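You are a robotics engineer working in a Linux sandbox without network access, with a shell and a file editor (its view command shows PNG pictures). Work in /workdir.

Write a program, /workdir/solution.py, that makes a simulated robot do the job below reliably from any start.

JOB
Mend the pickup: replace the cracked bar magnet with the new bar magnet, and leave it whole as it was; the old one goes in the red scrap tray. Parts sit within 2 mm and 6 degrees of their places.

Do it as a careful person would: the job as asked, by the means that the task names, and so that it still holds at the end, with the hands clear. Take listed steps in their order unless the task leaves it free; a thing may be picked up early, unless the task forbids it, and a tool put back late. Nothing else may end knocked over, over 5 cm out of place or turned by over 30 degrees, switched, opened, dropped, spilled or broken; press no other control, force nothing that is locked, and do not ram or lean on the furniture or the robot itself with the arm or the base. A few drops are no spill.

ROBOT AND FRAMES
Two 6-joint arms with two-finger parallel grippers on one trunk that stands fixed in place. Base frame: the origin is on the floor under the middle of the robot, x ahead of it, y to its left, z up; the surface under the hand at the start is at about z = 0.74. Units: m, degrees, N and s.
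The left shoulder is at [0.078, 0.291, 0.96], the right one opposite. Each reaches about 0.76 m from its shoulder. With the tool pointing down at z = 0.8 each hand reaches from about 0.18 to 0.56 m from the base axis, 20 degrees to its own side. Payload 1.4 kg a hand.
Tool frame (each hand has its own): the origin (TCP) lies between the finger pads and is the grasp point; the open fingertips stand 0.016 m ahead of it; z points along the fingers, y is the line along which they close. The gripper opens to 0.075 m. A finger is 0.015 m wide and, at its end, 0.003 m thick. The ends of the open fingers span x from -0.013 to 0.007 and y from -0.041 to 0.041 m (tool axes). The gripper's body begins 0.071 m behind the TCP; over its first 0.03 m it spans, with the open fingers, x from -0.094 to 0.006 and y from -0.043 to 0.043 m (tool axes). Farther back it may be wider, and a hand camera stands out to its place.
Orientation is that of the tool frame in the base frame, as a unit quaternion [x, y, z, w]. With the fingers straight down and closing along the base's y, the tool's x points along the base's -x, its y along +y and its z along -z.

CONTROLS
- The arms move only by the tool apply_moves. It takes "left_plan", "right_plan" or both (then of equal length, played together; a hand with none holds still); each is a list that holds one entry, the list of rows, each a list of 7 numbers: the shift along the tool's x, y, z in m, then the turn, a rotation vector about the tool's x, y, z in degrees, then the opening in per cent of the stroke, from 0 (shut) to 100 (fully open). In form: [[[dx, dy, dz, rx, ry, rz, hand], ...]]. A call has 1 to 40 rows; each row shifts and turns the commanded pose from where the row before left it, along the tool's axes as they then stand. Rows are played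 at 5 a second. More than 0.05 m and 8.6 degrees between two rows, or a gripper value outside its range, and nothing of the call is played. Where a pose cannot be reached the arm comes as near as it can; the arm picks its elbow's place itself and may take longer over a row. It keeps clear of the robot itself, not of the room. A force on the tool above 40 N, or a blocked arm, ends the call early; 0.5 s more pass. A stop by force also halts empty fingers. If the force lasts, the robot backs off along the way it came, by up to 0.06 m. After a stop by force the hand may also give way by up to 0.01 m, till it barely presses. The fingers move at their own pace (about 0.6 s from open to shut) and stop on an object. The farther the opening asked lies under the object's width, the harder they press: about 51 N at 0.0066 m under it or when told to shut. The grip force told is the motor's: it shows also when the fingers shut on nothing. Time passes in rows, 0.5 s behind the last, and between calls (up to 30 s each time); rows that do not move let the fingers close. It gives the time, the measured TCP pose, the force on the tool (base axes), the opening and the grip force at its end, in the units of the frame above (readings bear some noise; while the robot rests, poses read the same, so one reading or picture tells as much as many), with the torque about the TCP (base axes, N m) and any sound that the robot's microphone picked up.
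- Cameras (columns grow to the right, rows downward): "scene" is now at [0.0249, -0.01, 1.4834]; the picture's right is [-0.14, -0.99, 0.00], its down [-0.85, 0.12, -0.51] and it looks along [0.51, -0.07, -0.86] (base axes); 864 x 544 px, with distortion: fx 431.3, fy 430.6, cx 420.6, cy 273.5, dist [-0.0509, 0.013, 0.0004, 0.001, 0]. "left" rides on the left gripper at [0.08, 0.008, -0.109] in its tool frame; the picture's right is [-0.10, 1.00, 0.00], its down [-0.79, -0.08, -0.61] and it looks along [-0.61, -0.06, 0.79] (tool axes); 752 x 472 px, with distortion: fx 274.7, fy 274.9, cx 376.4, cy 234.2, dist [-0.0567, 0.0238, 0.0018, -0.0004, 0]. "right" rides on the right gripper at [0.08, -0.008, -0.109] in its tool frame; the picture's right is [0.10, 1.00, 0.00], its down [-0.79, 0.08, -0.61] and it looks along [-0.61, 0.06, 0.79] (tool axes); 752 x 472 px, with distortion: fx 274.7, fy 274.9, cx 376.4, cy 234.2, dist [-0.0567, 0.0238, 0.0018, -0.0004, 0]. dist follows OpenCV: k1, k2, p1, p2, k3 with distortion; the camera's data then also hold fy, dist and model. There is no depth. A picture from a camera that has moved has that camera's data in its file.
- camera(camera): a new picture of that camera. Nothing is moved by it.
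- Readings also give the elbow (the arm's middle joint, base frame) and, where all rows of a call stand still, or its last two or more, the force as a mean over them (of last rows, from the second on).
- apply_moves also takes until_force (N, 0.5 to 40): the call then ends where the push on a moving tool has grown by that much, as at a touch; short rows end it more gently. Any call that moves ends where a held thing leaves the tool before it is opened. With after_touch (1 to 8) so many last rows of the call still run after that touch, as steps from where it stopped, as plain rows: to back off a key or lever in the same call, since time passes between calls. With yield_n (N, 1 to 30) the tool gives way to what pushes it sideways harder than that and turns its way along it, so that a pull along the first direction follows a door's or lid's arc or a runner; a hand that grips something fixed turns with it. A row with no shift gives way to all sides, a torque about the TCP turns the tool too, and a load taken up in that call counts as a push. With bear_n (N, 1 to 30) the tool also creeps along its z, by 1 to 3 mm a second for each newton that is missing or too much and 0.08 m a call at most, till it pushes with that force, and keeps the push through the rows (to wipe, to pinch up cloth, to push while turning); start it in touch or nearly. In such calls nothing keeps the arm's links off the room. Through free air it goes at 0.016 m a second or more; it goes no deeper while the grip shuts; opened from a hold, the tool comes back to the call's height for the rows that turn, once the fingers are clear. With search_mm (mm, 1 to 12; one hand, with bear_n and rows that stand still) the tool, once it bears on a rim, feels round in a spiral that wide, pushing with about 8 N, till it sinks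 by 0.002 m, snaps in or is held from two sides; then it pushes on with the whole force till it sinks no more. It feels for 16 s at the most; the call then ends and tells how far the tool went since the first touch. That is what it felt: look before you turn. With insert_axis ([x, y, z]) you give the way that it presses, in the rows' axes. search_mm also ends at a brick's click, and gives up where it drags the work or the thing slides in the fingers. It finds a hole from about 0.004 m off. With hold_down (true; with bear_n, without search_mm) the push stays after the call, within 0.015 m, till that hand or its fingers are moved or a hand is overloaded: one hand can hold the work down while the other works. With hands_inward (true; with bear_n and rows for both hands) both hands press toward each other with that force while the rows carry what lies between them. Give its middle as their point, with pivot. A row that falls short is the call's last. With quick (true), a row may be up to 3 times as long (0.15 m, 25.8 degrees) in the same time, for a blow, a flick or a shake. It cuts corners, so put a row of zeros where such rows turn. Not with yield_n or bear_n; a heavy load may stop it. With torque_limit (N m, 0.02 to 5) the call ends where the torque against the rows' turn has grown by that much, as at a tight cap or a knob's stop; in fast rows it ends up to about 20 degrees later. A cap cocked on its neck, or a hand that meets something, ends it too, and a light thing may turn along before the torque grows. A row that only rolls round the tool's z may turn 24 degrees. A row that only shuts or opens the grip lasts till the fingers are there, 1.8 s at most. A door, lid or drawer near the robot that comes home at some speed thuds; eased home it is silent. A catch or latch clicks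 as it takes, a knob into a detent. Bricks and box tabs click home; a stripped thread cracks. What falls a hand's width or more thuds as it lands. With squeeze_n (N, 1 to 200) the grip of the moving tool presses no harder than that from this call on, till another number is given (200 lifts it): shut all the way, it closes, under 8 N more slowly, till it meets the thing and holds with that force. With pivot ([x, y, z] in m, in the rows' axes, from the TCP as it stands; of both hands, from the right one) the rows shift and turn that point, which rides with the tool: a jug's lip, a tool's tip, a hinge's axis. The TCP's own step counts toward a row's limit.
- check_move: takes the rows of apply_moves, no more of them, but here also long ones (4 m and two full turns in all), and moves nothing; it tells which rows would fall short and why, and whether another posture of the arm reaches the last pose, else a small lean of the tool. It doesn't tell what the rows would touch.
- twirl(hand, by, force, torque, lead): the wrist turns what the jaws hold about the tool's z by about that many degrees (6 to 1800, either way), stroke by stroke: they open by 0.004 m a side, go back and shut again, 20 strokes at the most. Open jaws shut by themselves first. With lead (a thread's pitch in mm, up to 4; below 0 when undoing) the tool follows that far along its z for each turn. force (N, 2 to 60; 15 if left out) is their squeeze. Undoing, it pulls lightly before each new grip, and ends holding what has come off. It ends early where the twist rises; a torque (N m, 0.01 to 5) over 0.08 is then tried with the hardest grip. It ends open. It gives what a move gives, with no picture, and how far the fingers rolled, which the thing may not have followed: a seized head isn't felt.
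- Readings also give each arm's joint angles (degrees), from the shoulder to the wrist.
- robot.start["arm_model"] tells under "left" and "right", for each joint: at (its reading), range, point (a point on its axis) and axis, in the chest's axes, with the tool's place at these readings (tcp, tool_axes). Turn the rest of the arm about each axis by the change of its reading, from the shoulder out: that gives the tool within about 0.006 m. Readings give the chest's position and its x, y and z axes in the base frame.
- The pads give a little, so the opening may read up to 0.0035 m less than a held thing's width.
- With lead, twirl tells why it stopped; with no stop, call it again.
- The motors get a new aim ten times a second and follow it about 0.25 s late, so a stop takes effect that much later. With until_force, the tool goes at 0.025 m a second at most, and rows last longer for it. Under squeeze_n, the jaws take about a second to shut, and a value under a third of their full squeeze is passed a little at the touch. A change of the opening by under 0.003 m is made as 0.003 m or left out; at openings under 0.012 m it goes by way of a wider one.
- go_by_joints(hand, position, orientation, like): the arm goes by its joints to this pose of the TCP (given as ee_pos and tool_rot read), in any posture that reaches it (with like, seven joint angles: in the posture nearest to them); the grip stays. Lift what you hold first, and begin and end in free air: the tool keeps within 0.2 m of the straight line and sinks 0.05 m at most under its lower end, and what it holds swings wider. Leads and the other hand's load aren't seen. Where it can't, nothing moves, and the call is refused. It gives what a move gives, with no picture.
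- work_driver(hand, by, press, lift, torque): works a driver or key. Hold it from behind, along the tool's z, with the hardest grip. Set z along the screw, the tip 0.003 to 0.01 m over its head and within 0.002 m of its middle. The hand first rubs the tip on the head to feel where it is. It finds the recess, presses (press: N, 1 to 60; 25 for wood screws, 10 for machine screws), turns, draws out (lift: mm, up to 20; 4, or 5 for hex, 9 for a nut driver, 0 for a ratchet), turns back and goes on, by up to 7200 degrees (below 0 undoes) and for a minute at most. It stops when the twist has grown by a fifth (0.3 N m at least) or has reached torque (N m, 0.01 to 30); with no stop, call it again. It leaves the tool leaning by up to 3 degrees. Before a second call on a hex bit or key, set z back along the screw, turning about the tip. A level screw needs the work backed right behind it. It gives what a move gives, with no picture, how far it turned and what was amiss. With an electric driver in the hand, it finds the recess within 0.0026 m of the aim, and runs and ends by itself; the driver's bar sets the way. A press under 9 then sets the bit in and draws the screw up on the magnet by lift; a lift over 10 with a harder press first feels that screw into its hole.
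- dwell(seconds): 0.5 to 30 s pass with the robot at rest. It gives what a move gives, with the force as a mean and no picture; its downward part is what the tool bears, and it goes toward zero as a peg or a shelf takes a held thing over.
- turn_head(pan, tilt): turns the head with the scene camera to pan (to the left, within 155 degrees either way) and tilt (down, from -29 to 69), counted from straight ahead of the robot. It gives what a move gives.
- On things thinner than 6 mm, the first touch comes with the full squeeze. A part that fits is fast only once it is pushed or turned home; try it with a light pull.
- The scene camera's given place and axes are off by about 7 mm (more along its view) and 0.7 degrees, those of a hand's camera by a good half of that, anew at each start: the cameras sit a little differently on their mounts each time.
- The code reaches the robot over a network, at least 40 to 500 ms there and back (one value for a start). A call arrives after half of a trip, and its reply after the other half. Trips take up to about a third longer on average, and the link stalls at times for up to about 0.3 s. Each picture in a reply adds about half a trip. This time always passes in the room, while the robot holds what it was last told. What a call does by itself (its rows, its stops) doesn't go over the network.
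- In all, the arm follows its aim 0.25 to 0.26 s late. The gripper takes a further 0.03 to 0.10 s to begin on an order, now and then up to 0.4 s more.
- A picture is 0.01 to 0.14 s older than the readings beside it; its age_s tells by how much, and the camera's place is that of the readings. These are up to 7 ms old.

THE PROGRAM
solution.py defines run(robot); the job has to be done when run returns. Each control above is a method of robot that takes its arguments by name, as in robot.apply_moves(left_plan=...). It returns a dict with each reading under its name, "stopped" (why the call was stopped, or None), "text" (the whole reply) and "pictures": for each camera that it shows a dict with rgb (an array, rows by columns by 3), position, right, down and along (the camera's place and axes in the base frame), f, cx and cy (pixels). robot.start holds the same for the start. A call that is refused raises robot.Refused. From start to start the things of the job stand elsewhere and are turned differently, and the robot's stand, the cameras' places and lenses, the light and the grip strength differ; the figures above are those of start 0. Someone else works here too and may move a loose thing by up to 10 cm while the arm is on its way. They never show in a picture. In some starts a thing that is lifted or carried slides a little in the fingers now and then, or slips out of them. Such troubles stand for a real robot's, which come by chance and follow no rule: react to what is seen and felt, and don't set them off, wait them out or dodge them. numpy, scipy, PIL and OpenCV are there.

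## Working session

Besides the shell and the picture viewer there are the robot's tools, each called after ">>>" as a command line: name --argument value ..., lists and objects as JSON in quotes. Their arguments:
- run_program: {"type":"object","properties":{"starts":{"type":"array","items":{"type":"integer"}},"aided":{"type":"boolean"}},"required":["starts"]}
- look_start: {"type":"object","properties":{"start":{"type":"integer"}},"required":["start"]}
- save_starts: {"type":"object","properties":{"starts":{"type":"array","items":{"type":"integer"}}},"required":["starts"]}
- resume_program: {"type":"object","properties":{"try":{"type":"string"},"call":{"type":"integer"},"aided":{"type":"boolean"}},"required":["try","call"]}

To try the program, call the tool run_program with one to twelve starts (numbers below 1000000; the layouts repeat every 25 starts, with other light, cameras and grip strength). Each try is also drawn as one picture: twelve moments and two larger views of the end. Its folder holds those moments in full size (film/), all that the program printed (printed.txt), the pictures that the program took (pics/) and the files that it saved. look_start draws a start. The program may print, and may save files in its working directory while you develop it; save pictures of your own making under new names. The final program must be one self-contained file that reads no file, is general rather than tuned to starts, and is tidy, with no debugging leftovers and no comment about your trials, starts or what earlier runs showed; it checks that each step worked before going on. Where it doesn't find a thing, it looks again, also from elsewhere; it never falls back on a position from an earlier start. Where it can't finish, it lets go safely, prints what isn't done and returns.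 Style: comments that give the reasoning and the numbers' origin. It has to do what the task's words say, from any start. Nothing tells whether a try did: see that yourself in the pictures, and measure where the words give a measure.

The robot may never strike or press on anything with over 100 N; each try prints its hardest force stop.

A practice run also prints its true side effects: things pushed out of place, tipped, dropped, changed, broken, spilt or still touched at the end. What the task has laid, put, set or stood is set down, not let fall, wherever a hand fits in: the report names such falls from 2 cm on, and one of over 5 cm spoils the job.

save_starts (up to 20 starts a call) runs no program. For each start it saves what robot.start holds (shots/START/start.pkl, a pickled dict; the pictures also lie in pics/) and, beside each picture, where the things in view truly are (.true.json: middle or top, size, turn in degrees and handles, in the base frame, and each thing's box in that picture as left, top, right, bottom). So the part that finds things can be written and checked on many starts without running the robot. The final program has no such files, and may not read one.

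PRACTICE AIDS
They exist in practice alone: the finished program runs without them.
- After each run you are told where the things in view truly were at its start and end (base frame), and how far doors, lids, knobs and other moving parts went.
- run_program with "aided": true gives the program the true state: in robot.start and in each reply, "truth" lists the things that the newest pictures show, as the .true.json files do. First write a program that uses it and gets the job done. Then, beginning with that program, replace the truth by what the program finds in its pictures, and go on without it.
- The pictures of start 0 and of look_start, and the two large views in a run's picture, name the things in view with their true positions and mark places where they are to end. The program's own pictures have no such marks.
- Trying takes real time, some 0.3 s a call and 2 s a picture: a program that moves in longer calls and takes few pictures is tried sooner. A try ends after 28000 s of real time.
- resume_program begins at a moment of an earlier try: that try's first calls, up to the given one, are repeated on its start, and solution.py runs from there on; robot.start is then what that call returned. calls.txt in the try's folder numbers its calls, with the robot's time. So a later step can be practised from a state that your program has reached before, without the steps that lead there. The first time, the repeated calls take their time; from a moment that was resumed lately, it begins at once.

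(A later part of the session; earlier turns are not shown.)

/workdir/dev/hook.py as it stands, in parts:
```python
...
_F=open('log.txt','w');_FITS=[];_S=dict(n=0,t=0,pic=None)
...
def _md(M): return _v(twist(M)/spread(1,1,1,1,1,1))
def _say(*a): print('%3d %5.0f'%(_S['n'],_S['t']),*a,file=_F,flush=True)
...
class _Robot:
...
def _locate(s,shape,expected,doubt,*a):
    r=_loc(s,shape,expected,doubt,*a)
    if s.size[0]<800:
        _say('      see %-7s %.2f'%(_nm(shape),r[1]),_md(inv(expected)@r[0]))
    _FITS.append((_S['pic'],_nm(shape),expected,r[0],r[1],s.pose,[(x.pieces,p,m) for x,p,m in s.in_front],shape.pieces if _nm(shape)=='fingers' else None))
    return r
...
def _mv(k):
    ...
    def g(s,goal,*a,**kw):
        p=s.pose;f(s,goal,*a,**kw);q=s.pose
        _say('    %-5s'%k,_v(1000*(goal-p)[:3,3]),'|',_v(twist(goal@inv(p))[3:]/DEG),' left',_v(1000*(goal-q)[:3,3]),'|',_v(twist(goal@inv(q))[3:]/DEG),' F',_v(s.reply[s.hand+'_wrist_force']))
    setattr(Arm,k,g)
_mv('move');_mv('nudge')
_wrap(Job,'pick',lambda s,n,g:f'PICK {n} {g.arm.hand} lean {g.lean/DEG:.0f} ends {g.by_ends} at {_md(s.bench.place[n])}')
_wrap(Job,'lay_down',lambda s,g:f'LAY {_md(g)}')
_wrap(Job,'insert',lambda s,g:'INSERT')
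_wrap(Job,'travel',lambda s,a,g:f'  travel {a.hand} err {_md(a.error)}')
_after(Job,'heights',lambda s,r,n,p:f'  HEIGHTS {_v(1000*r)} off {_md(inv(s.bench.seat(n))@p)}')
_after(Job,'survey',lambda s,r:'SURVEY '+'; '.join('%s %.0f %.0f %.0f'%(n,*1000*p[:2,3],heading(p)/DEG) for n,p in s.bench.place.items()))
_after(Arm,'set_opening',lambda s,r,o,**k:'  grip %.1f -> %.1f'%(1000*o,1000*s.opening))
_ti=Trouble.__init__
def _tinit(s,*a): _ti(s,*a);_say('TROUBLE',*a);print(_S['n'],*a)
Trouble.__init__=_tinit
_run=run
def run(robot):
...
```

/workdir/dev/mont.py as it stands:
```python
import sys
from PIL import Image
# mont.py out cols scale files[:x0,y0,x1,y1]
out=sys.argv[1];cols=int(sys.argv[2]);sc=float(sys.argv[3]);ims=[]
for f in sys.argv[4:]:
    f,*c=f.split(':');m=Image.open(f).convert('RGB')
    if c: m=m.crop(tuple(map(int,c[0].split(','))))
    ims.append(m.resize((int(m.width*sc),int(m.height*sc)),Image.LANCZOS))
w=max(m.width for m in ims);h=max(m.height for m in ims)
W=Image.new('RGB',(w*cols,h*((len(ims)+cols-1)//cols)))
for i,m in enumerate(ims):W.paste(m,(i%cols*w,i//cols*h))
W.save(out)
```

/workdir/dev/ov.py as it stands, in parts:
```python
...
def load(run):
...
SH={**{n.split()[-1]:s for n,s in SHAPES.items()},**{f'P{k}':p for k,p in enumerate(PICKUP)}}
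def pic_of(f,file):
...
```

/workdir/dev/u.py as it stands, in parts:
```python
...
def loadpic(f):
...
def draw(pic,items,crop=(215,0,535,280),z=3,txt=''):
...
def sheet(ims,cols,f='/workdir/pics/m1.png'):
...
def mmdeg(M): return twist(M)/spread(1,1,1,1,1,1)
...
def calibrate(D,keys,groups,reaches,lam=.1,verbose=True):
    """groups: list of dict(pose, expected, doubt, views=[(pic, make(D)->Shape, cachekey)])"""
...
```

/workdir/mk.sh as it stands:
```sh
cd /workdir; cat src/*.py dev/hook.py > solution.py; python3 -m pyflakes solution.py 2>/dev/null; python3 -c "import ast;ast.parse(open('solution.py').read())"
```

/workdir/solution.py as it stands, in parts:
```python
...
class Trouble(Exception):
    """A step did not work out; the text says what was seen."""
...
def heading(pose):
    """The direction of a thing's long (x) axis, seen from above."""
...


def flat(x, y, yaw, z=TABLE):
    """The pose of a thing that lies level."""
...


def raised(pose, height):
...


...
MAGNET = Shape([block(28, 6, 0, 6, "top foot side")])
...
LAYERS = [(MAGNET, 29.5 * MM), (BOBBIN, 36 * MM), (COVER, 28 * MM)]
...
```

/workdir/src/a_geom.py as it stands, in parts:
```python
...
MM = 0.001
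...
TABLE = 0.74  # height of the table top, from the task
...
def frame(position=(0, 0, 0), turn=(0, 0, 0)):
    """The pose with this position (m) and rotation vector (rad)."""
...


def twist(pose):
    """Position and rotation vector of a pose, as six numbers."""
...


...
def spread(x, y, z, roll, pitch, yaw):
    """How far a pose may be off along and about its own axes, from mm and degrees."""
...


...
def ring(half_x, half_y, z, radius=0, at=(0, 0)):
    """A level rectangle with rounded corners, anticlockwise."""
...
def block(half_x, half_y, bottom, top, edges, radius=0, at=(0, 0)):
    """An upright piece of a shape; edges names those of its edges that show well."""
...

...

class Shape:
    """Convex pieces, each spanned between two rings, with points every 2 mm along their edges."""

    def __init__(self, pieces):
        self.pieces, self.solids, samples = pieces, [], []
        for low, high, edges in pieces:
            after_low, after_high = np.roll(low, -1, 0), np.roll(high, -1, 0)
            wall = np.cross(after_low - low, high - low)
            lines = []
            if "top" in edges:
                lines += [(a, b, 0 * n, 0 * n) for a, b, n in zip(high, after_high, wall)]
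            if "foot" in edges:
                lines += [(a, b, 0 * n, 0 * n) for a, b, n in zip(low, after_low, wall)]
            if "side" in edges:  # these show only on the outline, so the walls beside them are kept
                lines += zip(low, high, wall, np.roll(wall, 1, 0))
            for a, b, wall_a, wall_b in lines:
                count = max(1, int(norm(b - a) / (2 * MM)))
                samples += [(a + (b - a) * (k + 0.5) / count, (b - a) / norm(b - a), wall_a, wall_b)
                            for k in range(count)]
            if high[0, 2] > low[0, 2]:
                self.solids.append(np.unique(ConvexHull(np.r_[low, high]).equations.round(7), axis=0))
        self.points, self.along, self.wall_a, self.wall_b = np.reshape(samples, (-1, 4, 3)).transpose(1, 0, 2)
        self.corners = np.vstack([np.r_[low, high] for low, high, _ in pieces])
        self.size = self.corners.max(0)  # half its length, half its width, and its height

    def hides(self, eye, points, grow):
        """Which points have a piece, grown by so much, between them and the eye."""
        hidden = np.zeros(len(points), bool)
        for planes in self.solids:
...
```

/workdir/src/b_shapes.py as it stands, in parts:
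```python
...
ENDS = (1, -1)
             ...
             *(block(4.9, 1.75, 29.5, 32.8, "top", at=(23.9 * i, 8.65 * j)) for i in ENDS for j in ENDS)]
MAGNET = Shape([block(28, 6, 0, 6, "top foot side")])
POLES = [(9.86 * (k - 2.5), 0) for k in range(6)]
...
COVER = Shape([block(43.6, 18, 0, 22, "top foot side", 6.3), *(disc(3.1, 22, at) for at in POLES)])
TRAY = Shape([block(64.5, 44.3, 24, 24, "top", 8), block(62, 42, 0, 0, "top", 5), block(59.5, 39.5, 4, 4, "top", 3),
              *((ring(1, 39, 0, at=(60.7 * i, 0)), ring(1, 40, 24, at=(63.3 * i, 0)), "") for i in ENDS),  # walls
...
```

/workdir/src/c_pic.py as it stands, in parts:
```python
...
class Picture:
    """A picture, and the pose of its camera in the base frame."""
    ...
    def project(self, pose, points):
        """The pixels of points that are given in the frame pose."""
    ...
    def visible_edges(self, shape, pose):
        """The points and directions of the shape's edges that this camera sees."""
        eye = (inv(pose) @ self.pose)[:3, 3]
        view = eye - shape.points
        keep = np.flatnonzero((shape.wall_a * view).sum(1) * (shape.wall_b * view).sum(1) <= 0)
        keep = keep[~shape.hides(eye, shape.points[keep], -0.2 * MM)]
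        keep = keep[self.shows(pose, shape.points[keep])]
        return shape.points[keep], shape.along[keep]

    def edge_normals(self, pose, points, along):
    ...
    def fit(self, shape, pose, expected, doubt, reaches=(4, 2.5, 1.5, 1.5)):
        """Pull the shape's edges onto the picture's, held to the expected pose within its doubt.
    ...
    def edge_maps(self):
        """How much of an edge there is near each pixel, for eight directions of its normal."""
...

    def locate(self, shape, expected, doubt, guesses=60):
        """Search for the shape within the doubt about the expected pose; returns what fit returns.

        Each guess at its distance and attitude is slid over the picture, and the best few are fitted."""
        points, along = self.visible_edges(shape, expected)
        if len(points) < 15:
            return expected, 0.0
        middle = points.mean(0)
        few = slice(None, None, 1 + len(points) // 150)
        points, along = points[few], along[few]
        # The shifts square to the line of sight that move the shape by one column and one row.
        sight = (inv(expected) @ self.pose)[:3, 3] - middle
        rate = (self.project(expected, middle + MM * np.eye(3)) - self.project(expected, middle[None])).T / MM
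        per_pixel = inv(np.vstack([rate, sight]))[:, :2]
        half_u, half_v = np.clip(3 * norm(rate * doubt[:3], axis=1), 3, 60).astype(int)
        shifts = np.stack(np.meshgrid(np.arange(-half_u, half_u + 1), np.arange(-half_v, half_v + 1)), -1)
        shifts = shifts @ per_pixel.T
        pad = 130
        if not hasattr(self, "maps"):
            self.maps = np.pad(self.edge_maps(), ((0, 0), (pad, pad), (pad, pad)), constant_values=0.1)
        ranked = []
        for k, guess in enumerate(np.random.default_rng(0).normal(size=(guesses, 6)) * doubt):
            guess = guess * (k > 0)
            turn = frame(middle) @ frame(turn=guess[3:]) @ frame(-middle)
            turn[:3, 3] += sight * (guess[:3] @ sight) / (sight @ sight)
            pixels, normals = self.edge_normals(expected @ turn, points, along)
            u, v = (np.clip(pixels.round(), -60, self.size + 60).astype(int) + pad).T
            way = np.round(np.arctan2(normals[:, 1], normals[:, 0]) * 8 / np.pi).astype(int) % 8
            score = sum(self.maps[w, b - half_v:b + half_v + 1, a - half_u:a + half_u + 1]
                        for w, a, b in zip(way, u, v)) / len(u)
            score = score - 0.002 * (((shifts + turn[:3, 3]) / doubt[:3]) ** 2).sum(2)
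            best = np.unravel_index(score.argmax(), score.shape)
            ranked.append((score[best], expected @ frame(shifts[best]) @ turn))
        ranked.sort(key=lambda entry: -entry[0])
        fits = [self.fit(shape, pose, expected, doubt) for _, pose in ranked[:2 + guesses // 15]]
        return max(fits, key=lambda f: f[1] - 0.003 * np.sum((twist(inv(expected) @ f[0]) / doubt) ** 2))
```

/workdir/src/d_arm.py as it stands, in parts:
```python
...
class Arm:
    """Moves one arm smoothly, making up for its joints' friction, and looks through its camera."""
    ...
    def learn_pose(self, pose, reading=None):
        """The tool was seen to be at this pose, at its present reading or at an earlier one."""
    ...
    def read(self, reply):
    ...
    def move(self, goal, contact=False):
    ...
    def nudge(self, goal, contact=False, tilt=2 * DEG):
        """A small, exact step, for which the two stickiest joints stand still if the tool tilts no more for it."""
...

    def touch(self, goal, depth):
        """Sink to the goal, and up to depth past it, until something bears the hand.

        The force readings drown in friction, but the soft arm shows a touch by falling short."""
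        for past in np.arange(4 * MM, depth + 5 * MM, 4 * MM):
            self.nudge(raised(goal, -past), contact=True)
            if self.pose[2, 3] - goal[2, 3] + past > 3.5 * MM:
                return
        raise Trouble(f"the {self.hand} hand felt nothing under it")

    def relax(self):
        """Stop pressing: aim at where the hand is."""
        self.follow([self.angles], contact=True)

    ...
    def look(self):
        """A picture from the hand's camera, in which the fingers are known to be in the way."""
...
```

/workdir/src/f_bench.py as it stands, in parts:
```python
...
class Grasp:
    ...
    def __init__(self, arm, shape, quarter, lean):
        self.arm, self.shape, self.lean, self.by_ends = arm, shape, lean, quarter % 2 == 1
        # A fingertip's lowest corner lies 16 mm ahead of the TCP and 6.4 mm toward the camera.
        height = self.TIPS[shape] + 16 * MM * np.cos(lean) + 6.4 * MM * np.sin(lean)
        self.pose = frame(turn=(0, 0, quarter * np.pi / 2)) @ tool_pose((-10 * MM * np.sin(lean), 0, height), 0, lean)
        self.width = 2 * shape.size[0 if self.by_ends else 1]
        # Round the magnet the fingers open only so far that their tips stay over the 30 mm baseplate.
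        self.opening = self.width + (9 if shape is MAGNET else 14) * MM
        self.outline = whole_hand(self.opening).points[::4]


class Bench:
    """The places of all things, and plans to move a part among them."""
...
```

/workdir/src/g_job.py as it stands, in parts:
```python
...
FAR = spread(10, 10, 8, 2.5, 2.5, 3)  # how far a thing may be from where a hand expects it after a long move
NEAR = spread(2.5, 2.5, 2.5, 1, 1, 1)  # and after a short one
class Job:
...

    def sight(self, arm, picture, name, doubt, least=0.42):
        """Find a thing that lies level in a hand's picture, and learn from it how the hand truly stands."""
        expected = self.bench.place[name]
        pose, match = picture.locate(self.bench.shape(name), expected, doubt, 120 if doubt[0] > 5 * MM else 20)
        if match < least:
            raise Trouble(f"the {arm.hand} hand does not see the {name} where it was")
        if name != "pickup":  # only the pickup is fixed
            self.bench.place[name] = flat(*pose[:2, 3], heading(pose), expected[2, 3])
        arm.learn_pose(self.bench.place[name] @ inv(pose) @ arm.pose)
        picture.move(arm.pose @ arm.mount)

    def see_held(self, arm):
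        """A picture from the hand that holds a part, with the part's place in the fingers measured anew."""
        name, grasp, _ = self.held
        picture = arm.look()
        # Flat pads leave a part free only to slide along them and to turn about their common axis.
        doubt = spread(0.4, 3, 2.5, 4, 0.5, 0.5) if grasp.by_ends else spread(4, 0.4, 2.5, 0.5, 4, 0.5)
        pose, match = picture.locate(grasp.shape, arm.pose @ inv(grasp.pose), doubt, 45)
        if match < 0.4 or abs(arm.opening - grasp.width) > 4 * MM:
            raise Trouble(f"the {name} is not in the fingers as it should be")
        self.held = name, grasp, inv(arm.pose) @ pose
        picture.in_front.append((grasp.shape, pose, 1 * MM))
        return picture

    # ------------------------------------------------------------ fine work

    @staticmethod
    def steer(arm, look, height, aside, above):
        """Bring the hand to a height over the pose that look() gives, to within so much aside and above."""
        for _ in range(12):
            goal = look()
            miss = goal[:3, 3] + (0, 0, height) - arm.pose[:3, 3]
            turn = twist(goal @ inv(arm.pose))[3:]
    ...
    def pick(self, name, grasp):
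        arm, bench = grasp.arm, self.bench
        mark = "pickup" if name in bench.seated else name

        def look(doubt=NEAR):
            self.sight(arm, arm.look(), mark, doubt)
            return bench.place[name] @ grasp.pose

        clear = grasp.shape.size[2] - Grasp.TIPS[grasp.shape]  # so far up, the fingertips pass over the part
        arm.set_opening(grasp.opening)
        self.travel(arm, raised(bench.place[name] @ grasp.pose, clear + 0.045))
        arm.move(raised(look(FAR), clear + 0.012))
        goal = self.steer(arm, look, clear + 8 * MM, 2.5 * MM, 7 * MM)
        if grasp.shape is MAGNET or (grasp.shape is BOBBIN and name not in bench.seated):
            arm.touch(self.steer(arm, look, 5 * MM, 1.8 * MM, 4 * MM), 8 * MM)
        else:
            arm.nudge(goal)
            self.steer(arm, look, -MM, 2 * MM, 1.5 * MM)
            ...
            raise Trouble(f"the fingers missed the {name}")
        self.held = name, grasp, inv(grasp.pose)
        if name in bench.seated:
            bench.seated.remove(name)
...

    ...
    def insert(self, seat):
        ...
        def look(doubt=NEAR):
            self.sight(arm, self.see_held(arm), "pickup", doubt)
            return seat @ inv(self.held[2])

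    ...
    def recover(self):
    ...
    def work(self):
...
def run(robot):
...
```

```bash
cd /workdir && grep -H "see tray" runs/01[568]*/log.txt | cut -c1-90; python3 dev/mont.py pics/m1.png 2 2.2 runs/018_start1/pics/185_right.png:200,0,620,230 runs/018_start1/pics/129_right.png:200,0,620,230 $(python3 - <<'E'
__name__='x';exec(open('/workdir/dev/ov.py').read())
for r,c in (('018_start0',109),('018_start2',104)): print(load(r)[1][c]+':160,0,580,230')
E
)
```

```text
runs/016_start2/log.txt:101   208       see tray    0.52   4.1   4.7  -4.0   0.2  -0.7  -0
runs/016_start8/log.txt:105   216       see tray    0.52   5.6   3.4  -1.0  -1.8   0.2   0
runs/018_start0/log.txt:109   212       see tray    0.67   4.4  -0.1  -1.5   1.6  -2.0   0
runs/018_start1/log.txt:102   223       see tray    0.54 -10.0  -9.5  -2.0   7.2  -2.2  -1
runs/018_start1/log.txt:147   338       see tray    0.35  -6.2 -13.4  -5.5  -1.9  -1.2  -1
runs/018_start2/log.txt:104   206       see tray    0.56   1.6   2.2  -0.2  -0.6  -6.2  -1
```

View /workdir/pics/m1.png

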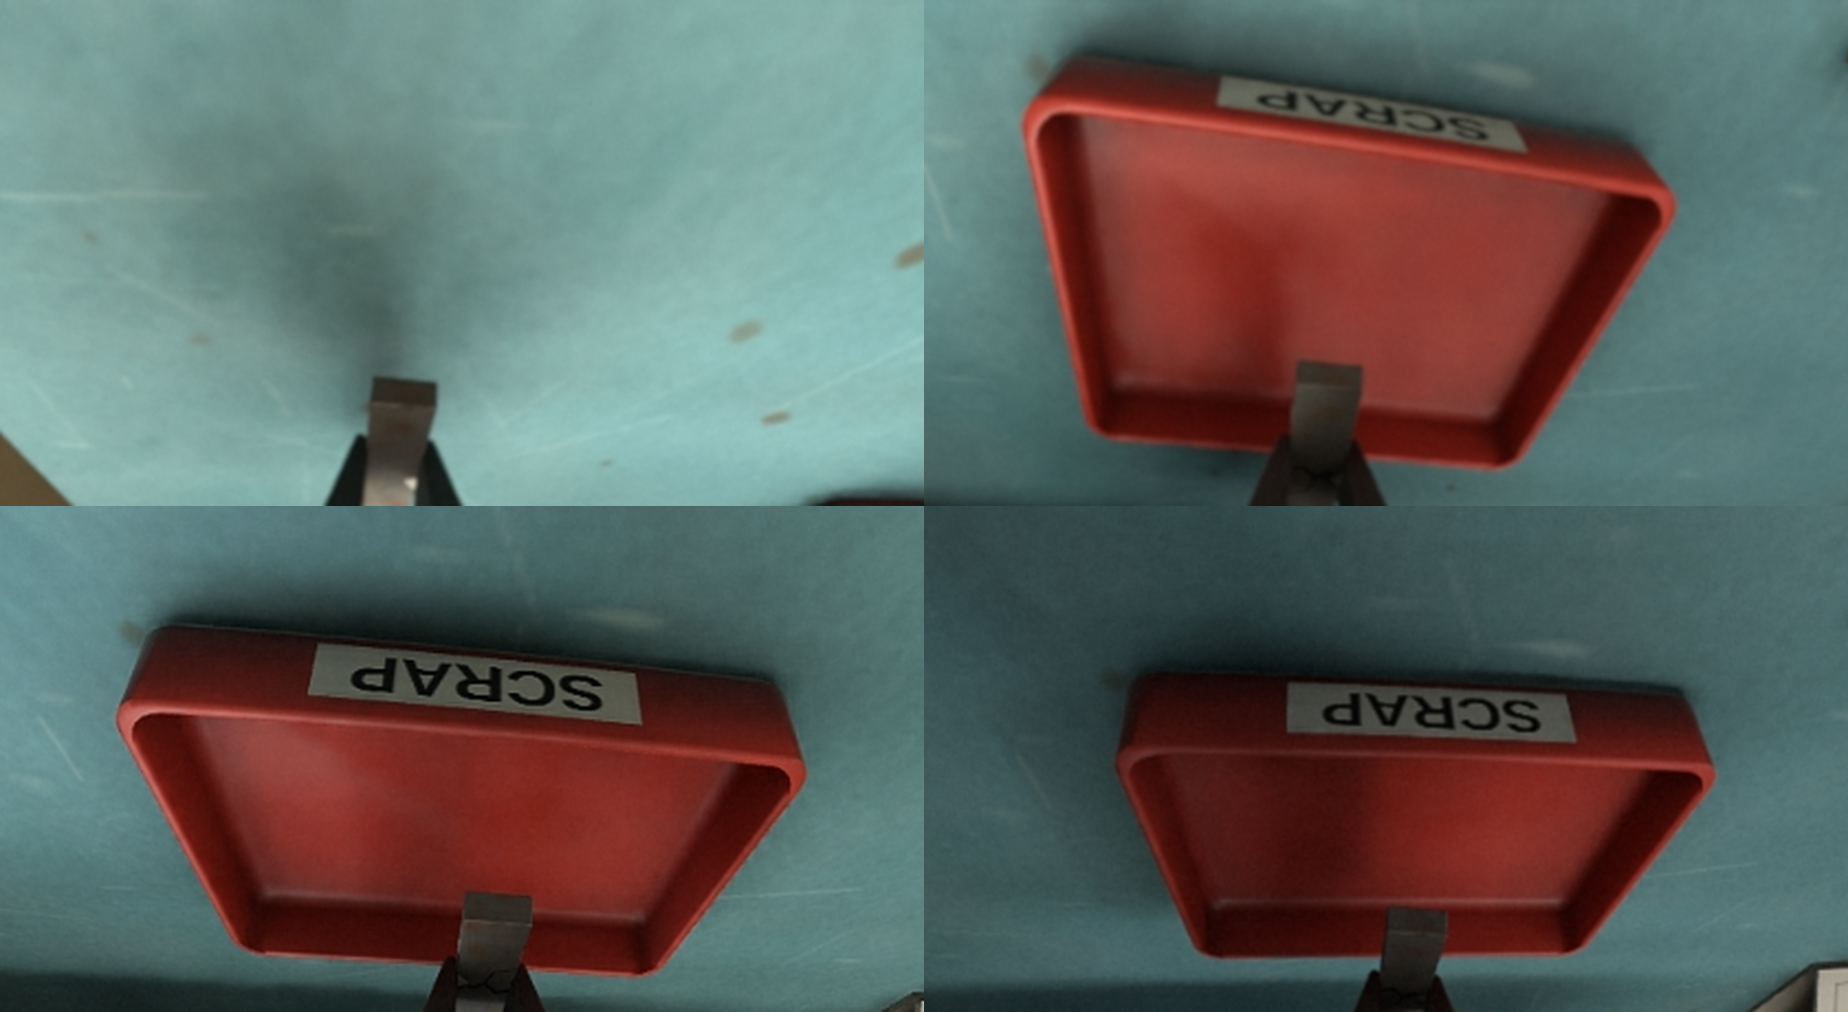

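```bash
cd /workdir && python3 - <<'E'
import re
s=open('src/a_geom.py').read()
old=s[s.index('class Shape:'):s.index('        self.points, self.along')]
new='''class Shape:
    """Convex pieces, each spanned between two rings, with points every 2 mm along their edges.

    Of a piece's edges the "top" ones show from all sides; "rim" (the same), "foot" and "side" ones show
    only on its outline, where one of the two faces that meet there is turned to the eye."""

    def __init__(self, pieces):
        self.pieces, self.solids, samples = pieces, [], []
        for low, high, edges in pieces:
            after_low, after_high = np.roll(low, -1, 0), np.roll(high, -1, 0)
            wall = np.cross(after_low - low, high - low)
            up = np.tile([0, 0, 1.0], (len(low), 1))
            lines = {"top": zip(high, after_high, 0 * up, 0 * up), "rim": zip(high, after_high, wall, up),
                     "foot": zip(low, after_low, wall, -up), "side": zip(low, high, wall, np.roll(wall, 1, 0))}
            for a, b, face_a, face_b in (line for kind in lines if kind in edges for line in lines[kind]):
                count = max(1, int(norm(b - a) / (2 * MM)))
                samples += [(a + (b - a) * (k + 0.5) / count, (b - a) / norm(b - a), face_a, face_b)
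                            for k in range(count)]
            if high[0, 2] > low[0, 2] and "hollow" not in edges:
                self.solids.append(np.unique(ConvexHull(np.r_[low, high]).equations.round(7), axis=0))
'''
s=s.replace(old,new).replace('self.wall_a, self.wall_b','self.face_a, self.face_b')
open('src/a_geom.py','w').write(s)
s=open('src/c_pic.py').read().replace('shape.wall_a','shape.face_a').replace('shape.wall_b','shape.face_b');open('src/c_pic.py','w').write(s)
s=open('src/b_shapes.py').read().replace('MAGNET = Shape([block(28, 6, 0, 6, "top foot side")])','MAGNET = Shape([block(28, 6, 0, 6, "rim foot side")])');open('src/b_shapes.py','w').write(s)
E
cat > dev/q3.py <<'E'
__name__='x';exec(open('/workdir/dev/ov.py').read())
D=dict(tx=65,ty=45,tz=23,tr=8,fx=63,fy=43,fr=7,ix=62,iy=42,ir=5)
def mk(D): return Shape([(ring(D['fx'],D['fy'],0,min(D['fr'],7.9)),ring(D['tx'],D['ty'],D['tz'],min(D['tr'],7.9)),'rim foot side hollow'),block(D['ix'],D['iy'],23.5,23.5,'top',min(D['ir'],7.9))])
D['tr']=7.5
G=[]
for run in('016_start2','016_start8','018_start0','018_start1','018_start2'):
    F,files=load(run)
    for f in F:
        if f[1]=='tray' and 'scene' not in f[0]:
            p=pic_of(f,files[int(f[0][:3])]);pose,m=p.locate(mk(D),f[2],spread(18,18,10,3.5,3.5,3),200);print(run,m,mmdeg(inv(f[2])@pose))
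            G.append(dict(pose=pose,expected=f[2],doubt=spread(18,18,10,3.5,3.5,3),views=[(p,mk,0)]))
D=calibrate(D,[k for k in D if k!='tx'],G,[4,3,2,2,1.5,1.5,1.5])
ims=[]
for g in G:
    p=g['views'][0][0];pose,m=p.fit(mk(D),g['pose'],g['expected'],g['doubt']);print('%.2f'%m,mmdeg(inv(g['expected'])@pose));ims.append(draw(p,[(mk(D),pose)],(160,0,620,230),1.35))
sheet(ims,3)
E
python3 dev/q3.py
```

```text
016_start2 0.670608482566275 [  5.35   3.67  -1.31   0.68  -1.12  -0.18]
016_start8 0.6973696920480267 [  6.52   3.91  -1.33   1.83   0.29   0.27]
018_start0 0.5988854456208574 [  4.50   0.26  -1.09   2.23  -1.86   0.28]
018_start1 0.41257935223898184 [ -8.54  -7.33   0.01   2.31  -1.04   1.69]
018_start1 0.46198756956444836 [ -4.89 -18.03  -2.72   1.14  -0.96  -1.36]
018_start2 0.5533717157036651 [  1.21   0.04   0.57   1.35  -6.01  -0.44]
{'ty': 44.56, 'tz': 21.93, 'tr': 7.95, 'fx': 63.15, 'fy': 42.42, 'fr': 6.07, 'ix': 61.7, 'iy': 41.75, 'ir': 5.74} 0.25
0.80 [  6.17   3.72   0.61   0.78  -1.16  -0.15]
0.80 [  6.68   3.78   0.32   0.53   0.73   0.31]
0.69 [  4.52  -0.22  -0.07   2.93  -1.58   0.67]
0.48 [ -9.06  -7.84   0.07   2.94  -1.27   1.47]
0.52 [ -5.01 -19.21  -1.91   1.08  -1.22  -1.61]
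0.62 [  1.13  -0.33   1.57   2.08  -5.79  -0.04]
```

View /workdir/pics/m1.png

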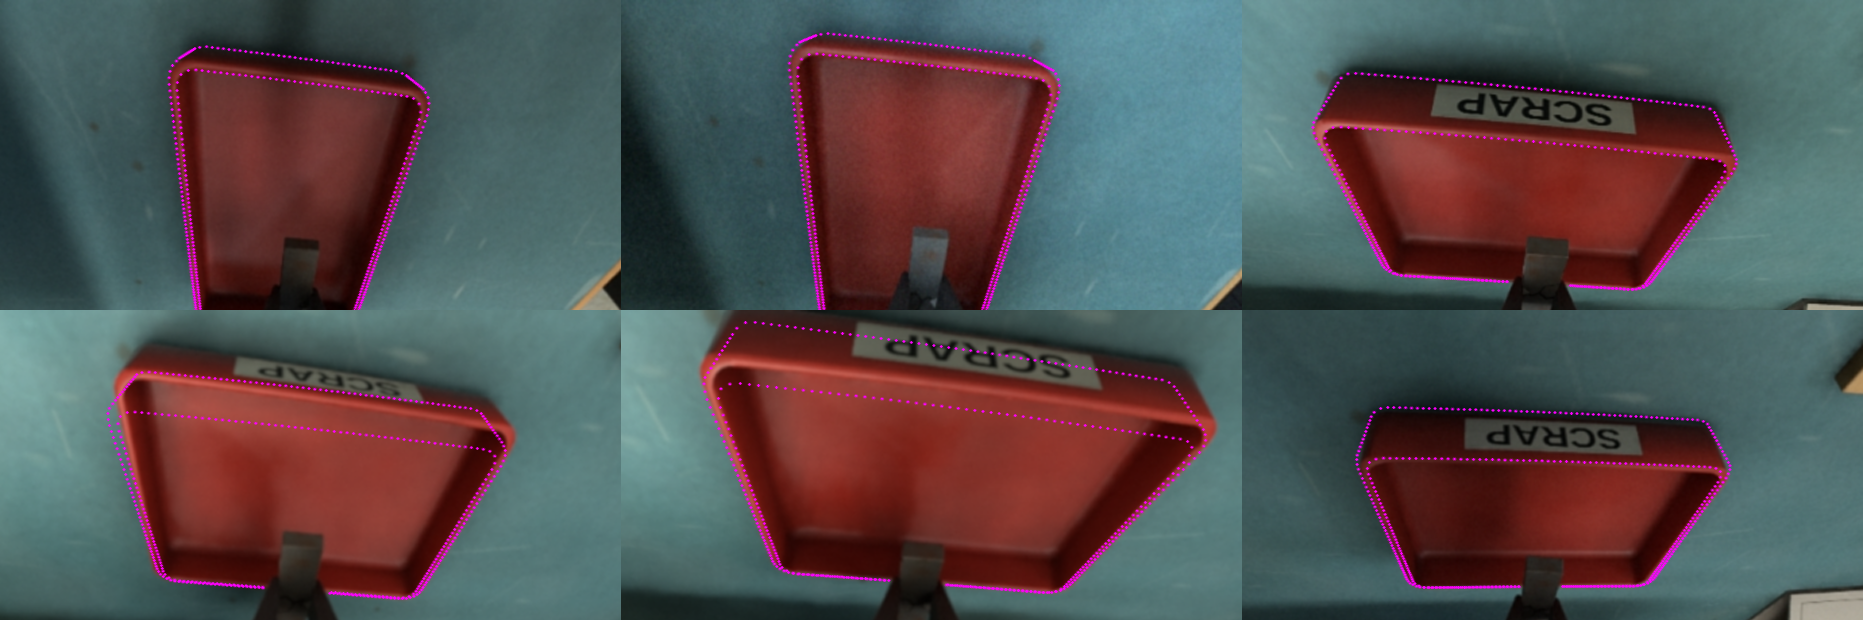

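```bash
cd /workdir && cat > dev/q4.py <<'E'
# success rate of the wide search
__name__='x';exec(open('/workdir/dev/ov.py').read())
D=dict(tx=65,ty=44.6,tz=22,tr=7.9,fx=63.15,fy=42.4,fr=6,ix=61.7,iy=41.75,ir=5.7)
def mk(D): return Shape([(ring(D['fx'],D['fy'],0,min(D['fr'],7.9)),ring(D['tx'],D['ty'],D['tz'],min(D['tr'],7.9)),'rim foot side hollow'),block(D['ix'],D['iy'],23.5,23.5,'top',min(D['ir'],7.9))])
C=[]
for run in('016_start2','016_start8','018_start0','018_start1','018_start2'):
    F,files=load(run);seen=set()
    for f in F:
        if not f[0] or 'scene' in f[0] or f[0][:3]=='004' or len(f[6])==0:continue
        if f[1] in('magnet','cover','bobbin') and len(f[6])==1 and np.abs(f[3][2,3]-TABLE)>.012:continue
        if f[1] in seen and f[1]!='tray' or (run[:3]=='016' and f[1]!='tray'):continue
        seen.add(f[1]);p=pic_of(f,files[int(f[0][:3])]);S=mk(D) if f[1]=='tray' else SH[f[1]];pose=f[3]
        if f[1]=='tray':
            best=(pose,0)
            for k in range(8):
                e=f[3]@frame((0,-.006*(k%4),0.005*(k//4)));best=max(best,p.locate(S,e,FAR,100),key=lambda x:x[1])
            pose=best[0];print(run,best[1],mmdeg(inv(f[2])@pose))
        C.append((f[1],p.pose,files[int(f[0][:3])],f[6],pose))
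pickle.dump(C,open('dev/q4.pkl','wb'));print([c[0] for c in C])
G=[]
for n,cam,file,fr,pose in C:
    if n=='tray':
        p=Picture(loadpic(file),cam);p.in_front=[(Shape(x),P,m) for x,P,m in fr];G.append(dict(pose=pose,expected=pose,doubt=FAR,views=[(p,mk,0)]))
D=calibrate(D,[k for k in D if k not in('tx','tr')],G,[3,2,2,1.5,1.5,1.5])
for g in G:print('%.2f'%g['views'][0][0].fit(mk(D),g['pose'],g['expected'],FAR)[1],mmdeg(inv(g['expected'])@g['pose']))
E
python3 dev/q4.py
```

```text
016_start2 0.8022623699659096 [  6.14   3.71   0.49   0.73  -1.17  -0.15]
016_start8 0.8189680396402738 [  6.66   3.78   0.20   0.56   0.69   0.31]
018_start0 0.7003962119310578 [  4.52  -0.21  -0.13   2.88  -1.67   0.57]
018_start1 0.59117434188196 [-11.20 -13.65   1.32   7.67  -3.66  -1.51]
018_start1 0.6032509774436573 [ -5.29 -21.86  -1.60   3.15  -1.01  -1.24]
018_start2 0.672209955351614 [  1.34   1.36   1.14   1.24  -6.10  -0.71]
['tray', 'tray', 'P3', 'cover', 'P2', 'bobbin', 'P1', 'magnet', 'tray', 'P0', 'P3', 'cover', 'P2', 'bobbin', 'P1', 'magnet', 'tray', 'tray', 'P3', 'cover', 'P2', 'bobbin', 'P1', 'magnet', 'tray', 'P0']
{'ty': 45.13, 'tz': 22.09, 'fx': 63.81, 'fy': 42.81, 'fr': 5.44, 'ix': 62.06, 'iy': 42.41, 'ir': 6.12} 0.246
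0.81 [ -1.03   0.00  -1.71   0.58   0.26  -0.02]
0.79 [ -1.01   0.03  -1.68   0.76   0.31  -0.01]
0.75 [  0.03   0.39  -0.32  -0.48   0.14   0.17]
0.63 [  0.02   0.41  -0.49  -0.64  -0.01  -0.02]
0.64 [ -0.01   0.38  -0.34  -0.57  -0.10  -0.06]
0.70 [ -0.03   0.35  -0.28  -0.49  -0.01  -0.00]
```

```bash
cd /workdir && python3 - <<'E'
s=open('src/b_shapes.py').read()
a=s.index('TRAY = Shape');b=s.index('REST = ')
s=s[:a]+'''TRAY = Shape([(ring(63.8, 42.8, 0, 5.5), ring(65, 45, 22, 7.9), "rim foot side hollow"),
              block(62, 42.3, 23.5, 23.5, "top", 6),
              *(block(2, 45, 0, 24, "", at=(63 * i, 0)) for i in ENDS),  # its walls, to keep clear of
              *(block(65, 2, 0, 24, "", at=(0, 43 * i)) for i in ENDS)])
'''+s[b:]
open('src/b_shapes.py','w').write(s)
E
cat > dev/q5.py <<'E'
__name__='x';exec(open('/workdir/dev/ov.py').read())
C=pickle.load(open('dev/q4.pkl','rb'));rng=np.random.default_rng(1);res={};t0=time.time()
for n,cam,file,fr,pose in C:
    p=Picture(loadpic(file),cam);p.in_front=[(Shape(x),P,m) for x,P,m in fr];S=SH[n];d=FAR if n!='magnet' else spread(12,12,6,.5,.5,4)
    pose,m0=p.fit(S,pose,pose,d);r=res.setdefault(n,[0,0,[],[]])
    for k in range(5):
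        e=pose@frame(*(rng.normal(size=6)*d*1.3).reshape(2,3));q,m=p.locate(S,e,d,120);o=mmdeg(inv(pose)@q)
        ok=norm(o[:3])<3 and norm(o[3:])<2.5;r[0]+=ok;r[1]+=1;r[2].append(m0)
        if not ok:r[3].append(round(m-m0,2))
for n,r in res.items():print(n,r[0],r[1],'%.2f'%min(r[2]),r[3])
print('%.2f s each'%((time.time()-t0)/len(C)/5))
E
python3 dev/q5.py
```

```text
tray 0 30 0.00 [0.0, 0.0, 0.0, 0.0, 0.0, 0.0, 0.0, 0.0, 0.0, 0.0, 0.0, 0.0, 0.0, 0.0, 0.0, 0.0, 0.0, 0.0, 0.0, 0.0, 0.0, 0.0, 0.0, 0.0, 0.0, 0.0, 0.0, 0.0, 0.0, 0.0]
P3 14 15 0.81 [-0.32]
cover 14 15 0.82 [-0.48]
P2 12 15 0.68 [-0.42, -0.18, -0.26]
bobbin 13 15 0.56 [-0.23, -0.3]
P1 12 15 0.79 [-0.54, -0.23, -0.27]
magnet 12 15 0.89 [-0.62, -0.87, -0.73]
P0 9 10 0.82 [-0.28]
0.20 s each
```

```bash
cd /workdir && python3 - <<'E'
s=open('src/b_shapes.py').read()
s=s.replace('block(2, 45, 0, 24, "", at=(63 * i, 0))','block(0.8, 42, 0, 22, "", at=(62.8 * i, 0))').replace('block(65, 2, 0, 24, "", at=(0, 43 * i))','block(62, 0.8, 0, 22, "", at=(0, 42 * i))')
open('src/b_shapes.py','w').write(s)
E
python3 dev/q5.py; cp src/c_pic.py dev/c_pic_old.py; python3 - <<'E'
s=open('/workdir/src/c_pic.py').read()
a=s.index('    def locate(');
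s=s[:a]+'''    def locate(self, shape, expected, doubt, guesses=60):
        """Search for the shape within the doubt about the expected pose; returns what fit returns.

        Each guess at its pose is slid over the picture, and the best few are fitted. As the outline changes
        with the place, the later guesses are made round the best one so far."""
        points, along = self.visible_edges(shape, expected)
        if len(points) < 15:
            return expected, 0.0
        middle = points.mean(0)
        few = slice(None, None, 1 + len(points) // 150)
        points, along = points[few], along[few]
        # The shifts square to the line of sight that move the shape by one column and one row.
        sight = (inv(expected) @ self.pose)[:3, 3] - middle
        rate = (self.project(expected, middle + MM * np.eye(3)) - self.project(expected, middle[None])).T / MM
        per_pixel = inv(np.vstack([rate, sight]))[:, :2]
        half = np.clip(3 * norm(rate * doubt[:3], axis=1), 3, 70).astype(int)
        pad = 140
        if not hasattr(self, "maps"):
            self.maps = np.pad(self.edge_maps(), ((0, 0), (pad, pad), (pad, pad)), constant_values=0.1)

        def slide(guess, half_u, half_v):
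            pixels, normals = self.edge_normals(expected @ guess, points, along)
            u, v = (np.clip(pixels.round(), -60, self.size + 60).astype(int) + pad).T
            way = np.round(np.arctan2(normals[:, 1], normals[:, 0]) * 8 / np.pi).astype(int) % 8
            score = sum(self.maps[w, b - half_v:b + half_v + 1, a - half_u:a + half_u + 1]
                        for w, a, b in zip(way, u, v)) / len(u)
            shifts = np.stack(np.meshgrid(np.arange(-half_u, half_u + 1), np.arange(-half_v, half_v + 1)), -1)
            shifts = shifts @ per_pixel.T
            score = score - 0.002 * (((shifts + guess[:3, 3]) / doubt[:3]) ** 2).sum(2)
            best = np.unravel_index(score.argmax(), score.shape)
            return score[best] - 0.002 * np.sum((twist(guess) / doubt)[3:] ** 2), frame(shifts[best]) @ guess

        ranked = [slide(np.eye(4), *half)]
        for k, step in enumerate(np.random.default_rng(0).normal(size=(2 * guesses, 6)) * doubt):
            near = k >= guesses
            start = ranked[k % 5][1] if near else np.eye(4)
            if near:
                step = step * 0.5
                step[:3] = sight * (step[:3] @ sight) / (sight @ sight)
            guess = start @ frame(middle + step[:3], step[3:]) @ frame(-middle)
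            ranked = sorted([*ranked, slide(guess, *np.minimum(half, 15 if near else 70))], key=lambda entry: -entry[0])
        fits = [self.fit(shape, expected @ guess, expected, doubt) for _, guess in ranked[:2 + guesses // 15]]
        return max(fits, key=lambda f: f[1] - 0.003 * np.sum((twist(inv(expected) @ f[0]) / doubt) ** 2))


'''
open('/workdir/src/c_pic.py','w').write(s)
E
python3 dev/q5.py
```

```text
tray 18 30 0.65 [-0.16, -0.25, -0.16, -0.25, -0.14, -0.23, -0.06, -0.17, -0.35, -0.37, -0.19, -0.25]
P3 14 15 0.81 [-0.32]
cover 14 15 0.82 [-0.48]
P2 12 15 0.68 [-0.42, -0.18, -0.26]
bobbin 13 15 0.56 [-0.23, -0.3]
P1 12 15 0.79 [-0.54, -0.23, -0.27]
magnet 12 15 0.89 [-0.62, -0.87, -0.73]
P0 9 10 0.82 [-0.28]
0.23 s each
tray 28 30 0.65 [-0.14, -0.13]
P3 15 15 0.81 []
cover 14 15 0.82 [-0.48]
P2 14 15 0.68 [-0.32]
bobbin 15 15 0.56 []
P1 15 15 0.79 []
magnet 15 15 0.89 []
P0 9 10 0.82 [-0.41]
0.33 s each
```

```bash
cd /workdir && python3 - <<'E'
s=open('src/g_job.py').read()
a=s.index('    def sight(');b=s.index('    # ------------------------------------------------------------ fine work')
s=s[:a]+'''    def sight(self, arm, picture, name, doubt):
        """Find a thing that lies level in a hand's picture, and learn from it how the hand truly stands."""
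        shape, expected = self.bench.shape(name), self.bench.place[name]
        if shape is MAGNET:  # too small to tell the hand's tilt
            doubt = doubt * (1, 1, 1, 0.05, 0.05, 1)
        pose, match = picture.locate(shape, expected, doubt, 100 if doubt[0] > 5 * MM else 10)
        if match < 0.62:  # right fits mostly reach this; wrong ones stay under it
            pose, match = max((pose, match), picture.locate(shape, expected, 2 * doubt, 200), key=lambda f: f[1])
        if match < 0.48:
            raise Trouble(f"the {arm.hand} hand does not see the {name} where it was")
        if name != "pickup":  # only the pickup is fixed
            self.bench.place[name] = flat(*pose[:2, 3], heading(pose), expected[2, 3])
        arm.learn_pose(self.bench.place[name] @ inv(pose) @ arm.pose)
        picture.move(arm.pose @ arm.mount)

    def see_held(self, arm, slides=(1, 3)):
        """A picture from the hand that holds a part, with the part's place in the fingers checked.

        The baseplate mirrors the part, so a new place has to fit clearly better than the old one."""
        name, grasp, hold = self.held
        picture, pose = arm.look(), arm.pose @ hold
        match = picture.fit(grasp.shape, pose, pose, 0.02 * NEAR, (1.5,))[1]
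        for size in slides:
            slid, better = picture.locate(grasp.shape, arm.pose @ hold, size * grasp.slide, 15 * size)
            if better > match + 0.07:
                pose, match = slid, better
        if match < 0.35 or abs(arm.opening - grasp.width) > 4 * MM:
            raise Trouble(f"the {name} is not in the fingers as it should be")
        self.held = name, grasp, inv(arm.pose) @ pose
        picture.in_front.append((grasp.shape, pose, 1 * MM))
        return picture

'''+s[b:]
s=s.replace('''        self.held = name, grasp, inv(grasp.pose)
''','''        # Fingertips that stand on the table are level with the part's underside; one picture tells that badly.
        doubt = grasp.slide * (2, 2, 0.3 if grasp.shape is MAGNET and mark == name else 1.5, 1, 1, 1)
        pose = arm.look().locate(grasp.shape, arm.pose @ inv(grasp.pose), doubt, 40)[0]
        self.held = name, grasp, inv(arm.pose) @ pose
''')
s=s.replace('''            self.sight(arm, self.see_held(arm), "pickup", doubt)''','''            self.sight(arm, self.see_held(arm, (1,) if doubt is NEAR else (1, 3)), "pickup", doubt)''')
open('src/g_job.py','w').write(s)
s=open('src/f_bench.py').read()
s=s.replace('''        self.outline = whole_hand''','''        # Flat pads leave a part free only to slide along them and to turn about their common axis.
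        self.slide = spread(0.25, 1.5, 1.5, 1.5, 0.4, 0.4) if self.by_ends else spread(1.5, 0.25, 1.5, 0.4, 1.5, 0.4)
        self.outline = whole_hand''')
open('src/f_bench.py','w').write(s)
s=open('src/d_arm.py').read()
a=s.index('    def touch(');b=s.index('    def relax(')
s=s[:a]+'''    def touch(self, goal, depth):
        """Sink to the goal, and up to depth past it, until something bears the hand.

        Friction blurs both signs of a touch, the arm's falling short and the force, so both are asked for."""
        for past in np.arange(4 * MM, depth + 9 * MM, 4 * MM):
            self.nudge(raised(goal, -past), contact=True)
            short = self.pose[2, 3] - goal[2, 3] + past
            if short > 7 * MM or (short > 3 * MM and self.reply[self.hand + "_wrist_force"][2] > 3):
                return
        raise Trouble(f"the {self.hand} hand felt nothing under it")

'''+s[b:]
open('src/d_arm.py','w').write(s)

s=open('dev/hook.py').read()
a=s.index('_run=run')
s=s[:a]+'''def _enc(J,x):
    if isinstance(x,Grasp):return ('G',[k for k,v in enumerate(LAYERS) if v[0] is x.shape][0],J.bench.grasps[x.shape].index(x) if x in J.bench.grasps[x.shape] else None)
    if isinstance(x,tuple):return ('T',*[_enc(J,v) for v in x])
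    return x
def _dec(J,x):
    if isinstance(x,tuple):return J.bench.grasps[LAYERS[x[1]][0]][x[2]] if x[0]=='G' else tuple(_dec(J,v) for v in x[1:])
    return x
_ST={}
def _saver(k):
    f=getattr(Job,k)
    def g(J,*a):
        _ST.setdefault(_S['n'],_pk.dumps(dict(fn=k,args=_enc(J,a),job={n:_enc(J,v) for n,v in J.__dict__.items() if n not in('robot','arms','bench')},arms=[{n:v for n,v in A.__dict__.items() if n not in('robot','reply')} for A in J.arms],bench={n:(v.astype(np.float16) if n=='room' else v) for n,v in J.bench.__dict__.items() if n not in('arms','grasps')})))
        return f(J,*a)
    setattr(Job,k,g)
for _k in('transfer','insert','lay_down','recover'):_saver(_k)
def _restore(robot):
    import base64,zlib
    D=_pk.loads(zlib.decompress(base64.b64decode(_RESUME)));J=Job.__new__(Job);J.robot=robot;J.arms=[]
    for d in D['arms']:
        A=Arm.__new__(Arm);A.__dict__.update(d);A.robot=robot;A.reply=robot.start;J.arms.append(A)
    J.bench=Bench(J.arms);J.bench.__dict__.update(D['bench']);J.bench.room=J.bench.room.astype(np.float32)
    J.__dict__.update({n:_dec(J,v) for n,v in D['job'].items()});_S['n']=_CALL
    return J,D['fn'],_dec(J,D['args'])
def _resumed(robot):
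    J,fn,a=_restore(robot)
    try:getattr(J,fn)(*a)
    except Trouble:
        if not _GO_ON:return
        J.recover()
    if _GO_ON:J.begin=lambda:0;J.work()
_RESUME=None
_run=run
def run(robot):
    try: (_resumed if _RESUME else _run)(_Robot(robot))
    except Exception as e:
        _F.write(_tb.format_exc());print('EXC',repr(e))
    finally:
        _say('END cpu %.0f'%_time.process_time());_pk.dump(_FITS,open('fits.pkl','wb'));_F.close()
        import zlib;_pk.dump({k:zlib.compress(v) for k,v in _ST.items()},open('states.pkl','wb'))
'''
s=s.replace("""    if s.size[0]<800:
        _say(""","""    if s.size[0]<800 and _S.get('quiet')!=1:
        _say(""")
s=s.replace("_mv('move');_mv('nudge')","""_mv('move');_mv('nudge')
_sh=Job.see_held
def _see_held(J,arm,*a):
    h=J.held[2];_S['quiet']=1
    try:r=_sh(J,arm,*a)
    finally:_S['quiet']=0
    if np.abs(J.held[2]-h).max()>1e-6:_say('      SLID',_md(inv(h)@J.held[2]),'%.2f'%_FITS[-1][4])
    return r
Job.see_held=_see_held""")
s=s.replace("""        p=s.pose;f(s,goal,*a,**kw);q=s.pose
""","""        p=s.pose;n=_S.get('mv',0);f(s,goal,*a,**kw);q=s.pose
        if _S.get('mv',0)!=n:return
        _S['mv']=n+1
""")
open('dev/hook.py','w').write(s)
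open('mk.sh','w').write('''cd /workdir; cat src/*.py dev/hook.py > solution.py
if [ -n "$1" ]; then python3 -c "
import pickle,base64;S=pickle.load(open('runs/$1/states.pkl','rb'))
if $2 not in S:print(sorted(S))
print('_RESUME=%r;_CALL=$2;_GO_ON=${3:-0}'%base64.b64encode(S[$2]),file=open('solution.py','a'))"; fi
[ -n "$4" ] && cat $4 >> solution.py
python3 -c "import ast;ast.parse(open('solution.py').read())"
''')
E
sh mk.sh
```

```text
(no output)
```

>>> run_program --starts '[0,2]'

```text
start 0: the program ran to its end; ended at 23 s after 8 calls; force stops 0; side effects: none; picture: runs/021_start0/film.png
truly, at the start (base frame, m): new bar magnet middle [0.382, 0.03, 0.743], turned 75.0 degrees; wound bobbin middle [0.495, 0.08, 0.782], turned -90.0 degrees; pickup cover middle [0.495, 0.08, 0.779], turned -90.0 degrees; red scrap tray top [0.505, -0.21, 0.744], turned -90.0 degrees; magnet rest middle [0.425, -0.09, 0.744], turned -90.0 degrees; red scrap tray middle [0.505, -0.21, 0.752], turned -90.0 degrees; pickup leaflet middle [0.678, 0.198, 0.873], turned -88.0 degrees
truly, at the end (base frame, m): new bar magnet middle [0.382, 0.03, 0.743], turned 75.0 degrees; wound bobbin middle [0.495, 0.08, 0.782], turned -90.0 degrees; pickup cover middle [0.495, 0.08, 0.779], turned -90.0 degrees; red scrap tray top [0.505, -0.21, 0.744], turned -90.0 degrees; red scrap tray middle [0.505, -0.21, 0.752], turned -90.0 degrees; magnet rest middle [0.425, -0.09, 0.744], turned -90.0 degrees
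8 the head's camera does not find the tray
EXC Trouble("the head's camera does not find the tray")

start 2: the program ran to its end; ended at 375 s after 203 calls; force stops 0; side effects: none; picture: runs/021_start2/film.png
truly, at the start (base frame, m): new bar magnet middle [0.452, 0.205, 0.743], turned -75.0 degrees; wound bobbin middle [0.545, 0.13, 0.782], turned -90.0 degrees; pickup cover middle [0.545, 0.13, 0.779], turned -90.0 degrees; red scrap tray top [0.555, -0.16, 0.744], turned -90.0 degrees; magnet rest middle [0.475, -0.04, 0.744], turned -90.0 degrees; red scrap tray middle [0.555, -0.16, 0.752], turned -90.0 degrees
truly, at the end (base frame, m): new bar magnet middle [0.456, 0.385, 0.743], turned -74.0 degrees; wound bobbin middle [0.415, 0.312, 0.746], turned -89.0 degrees; pickup cover middle [0.496, 0.291, 0.751], turned -90.0 degrees; cracked bar magnet middle [0.558, -0.161, 0.747], turned 0.0 degrees; red scrap tray top [0.555, -0.16, 0.744], turned -90.0 degrees
184 the left hand does not settle over its goal
203 the head's camera does not find the tray
EXC Trouble("the head's camera does not find the tray")
```

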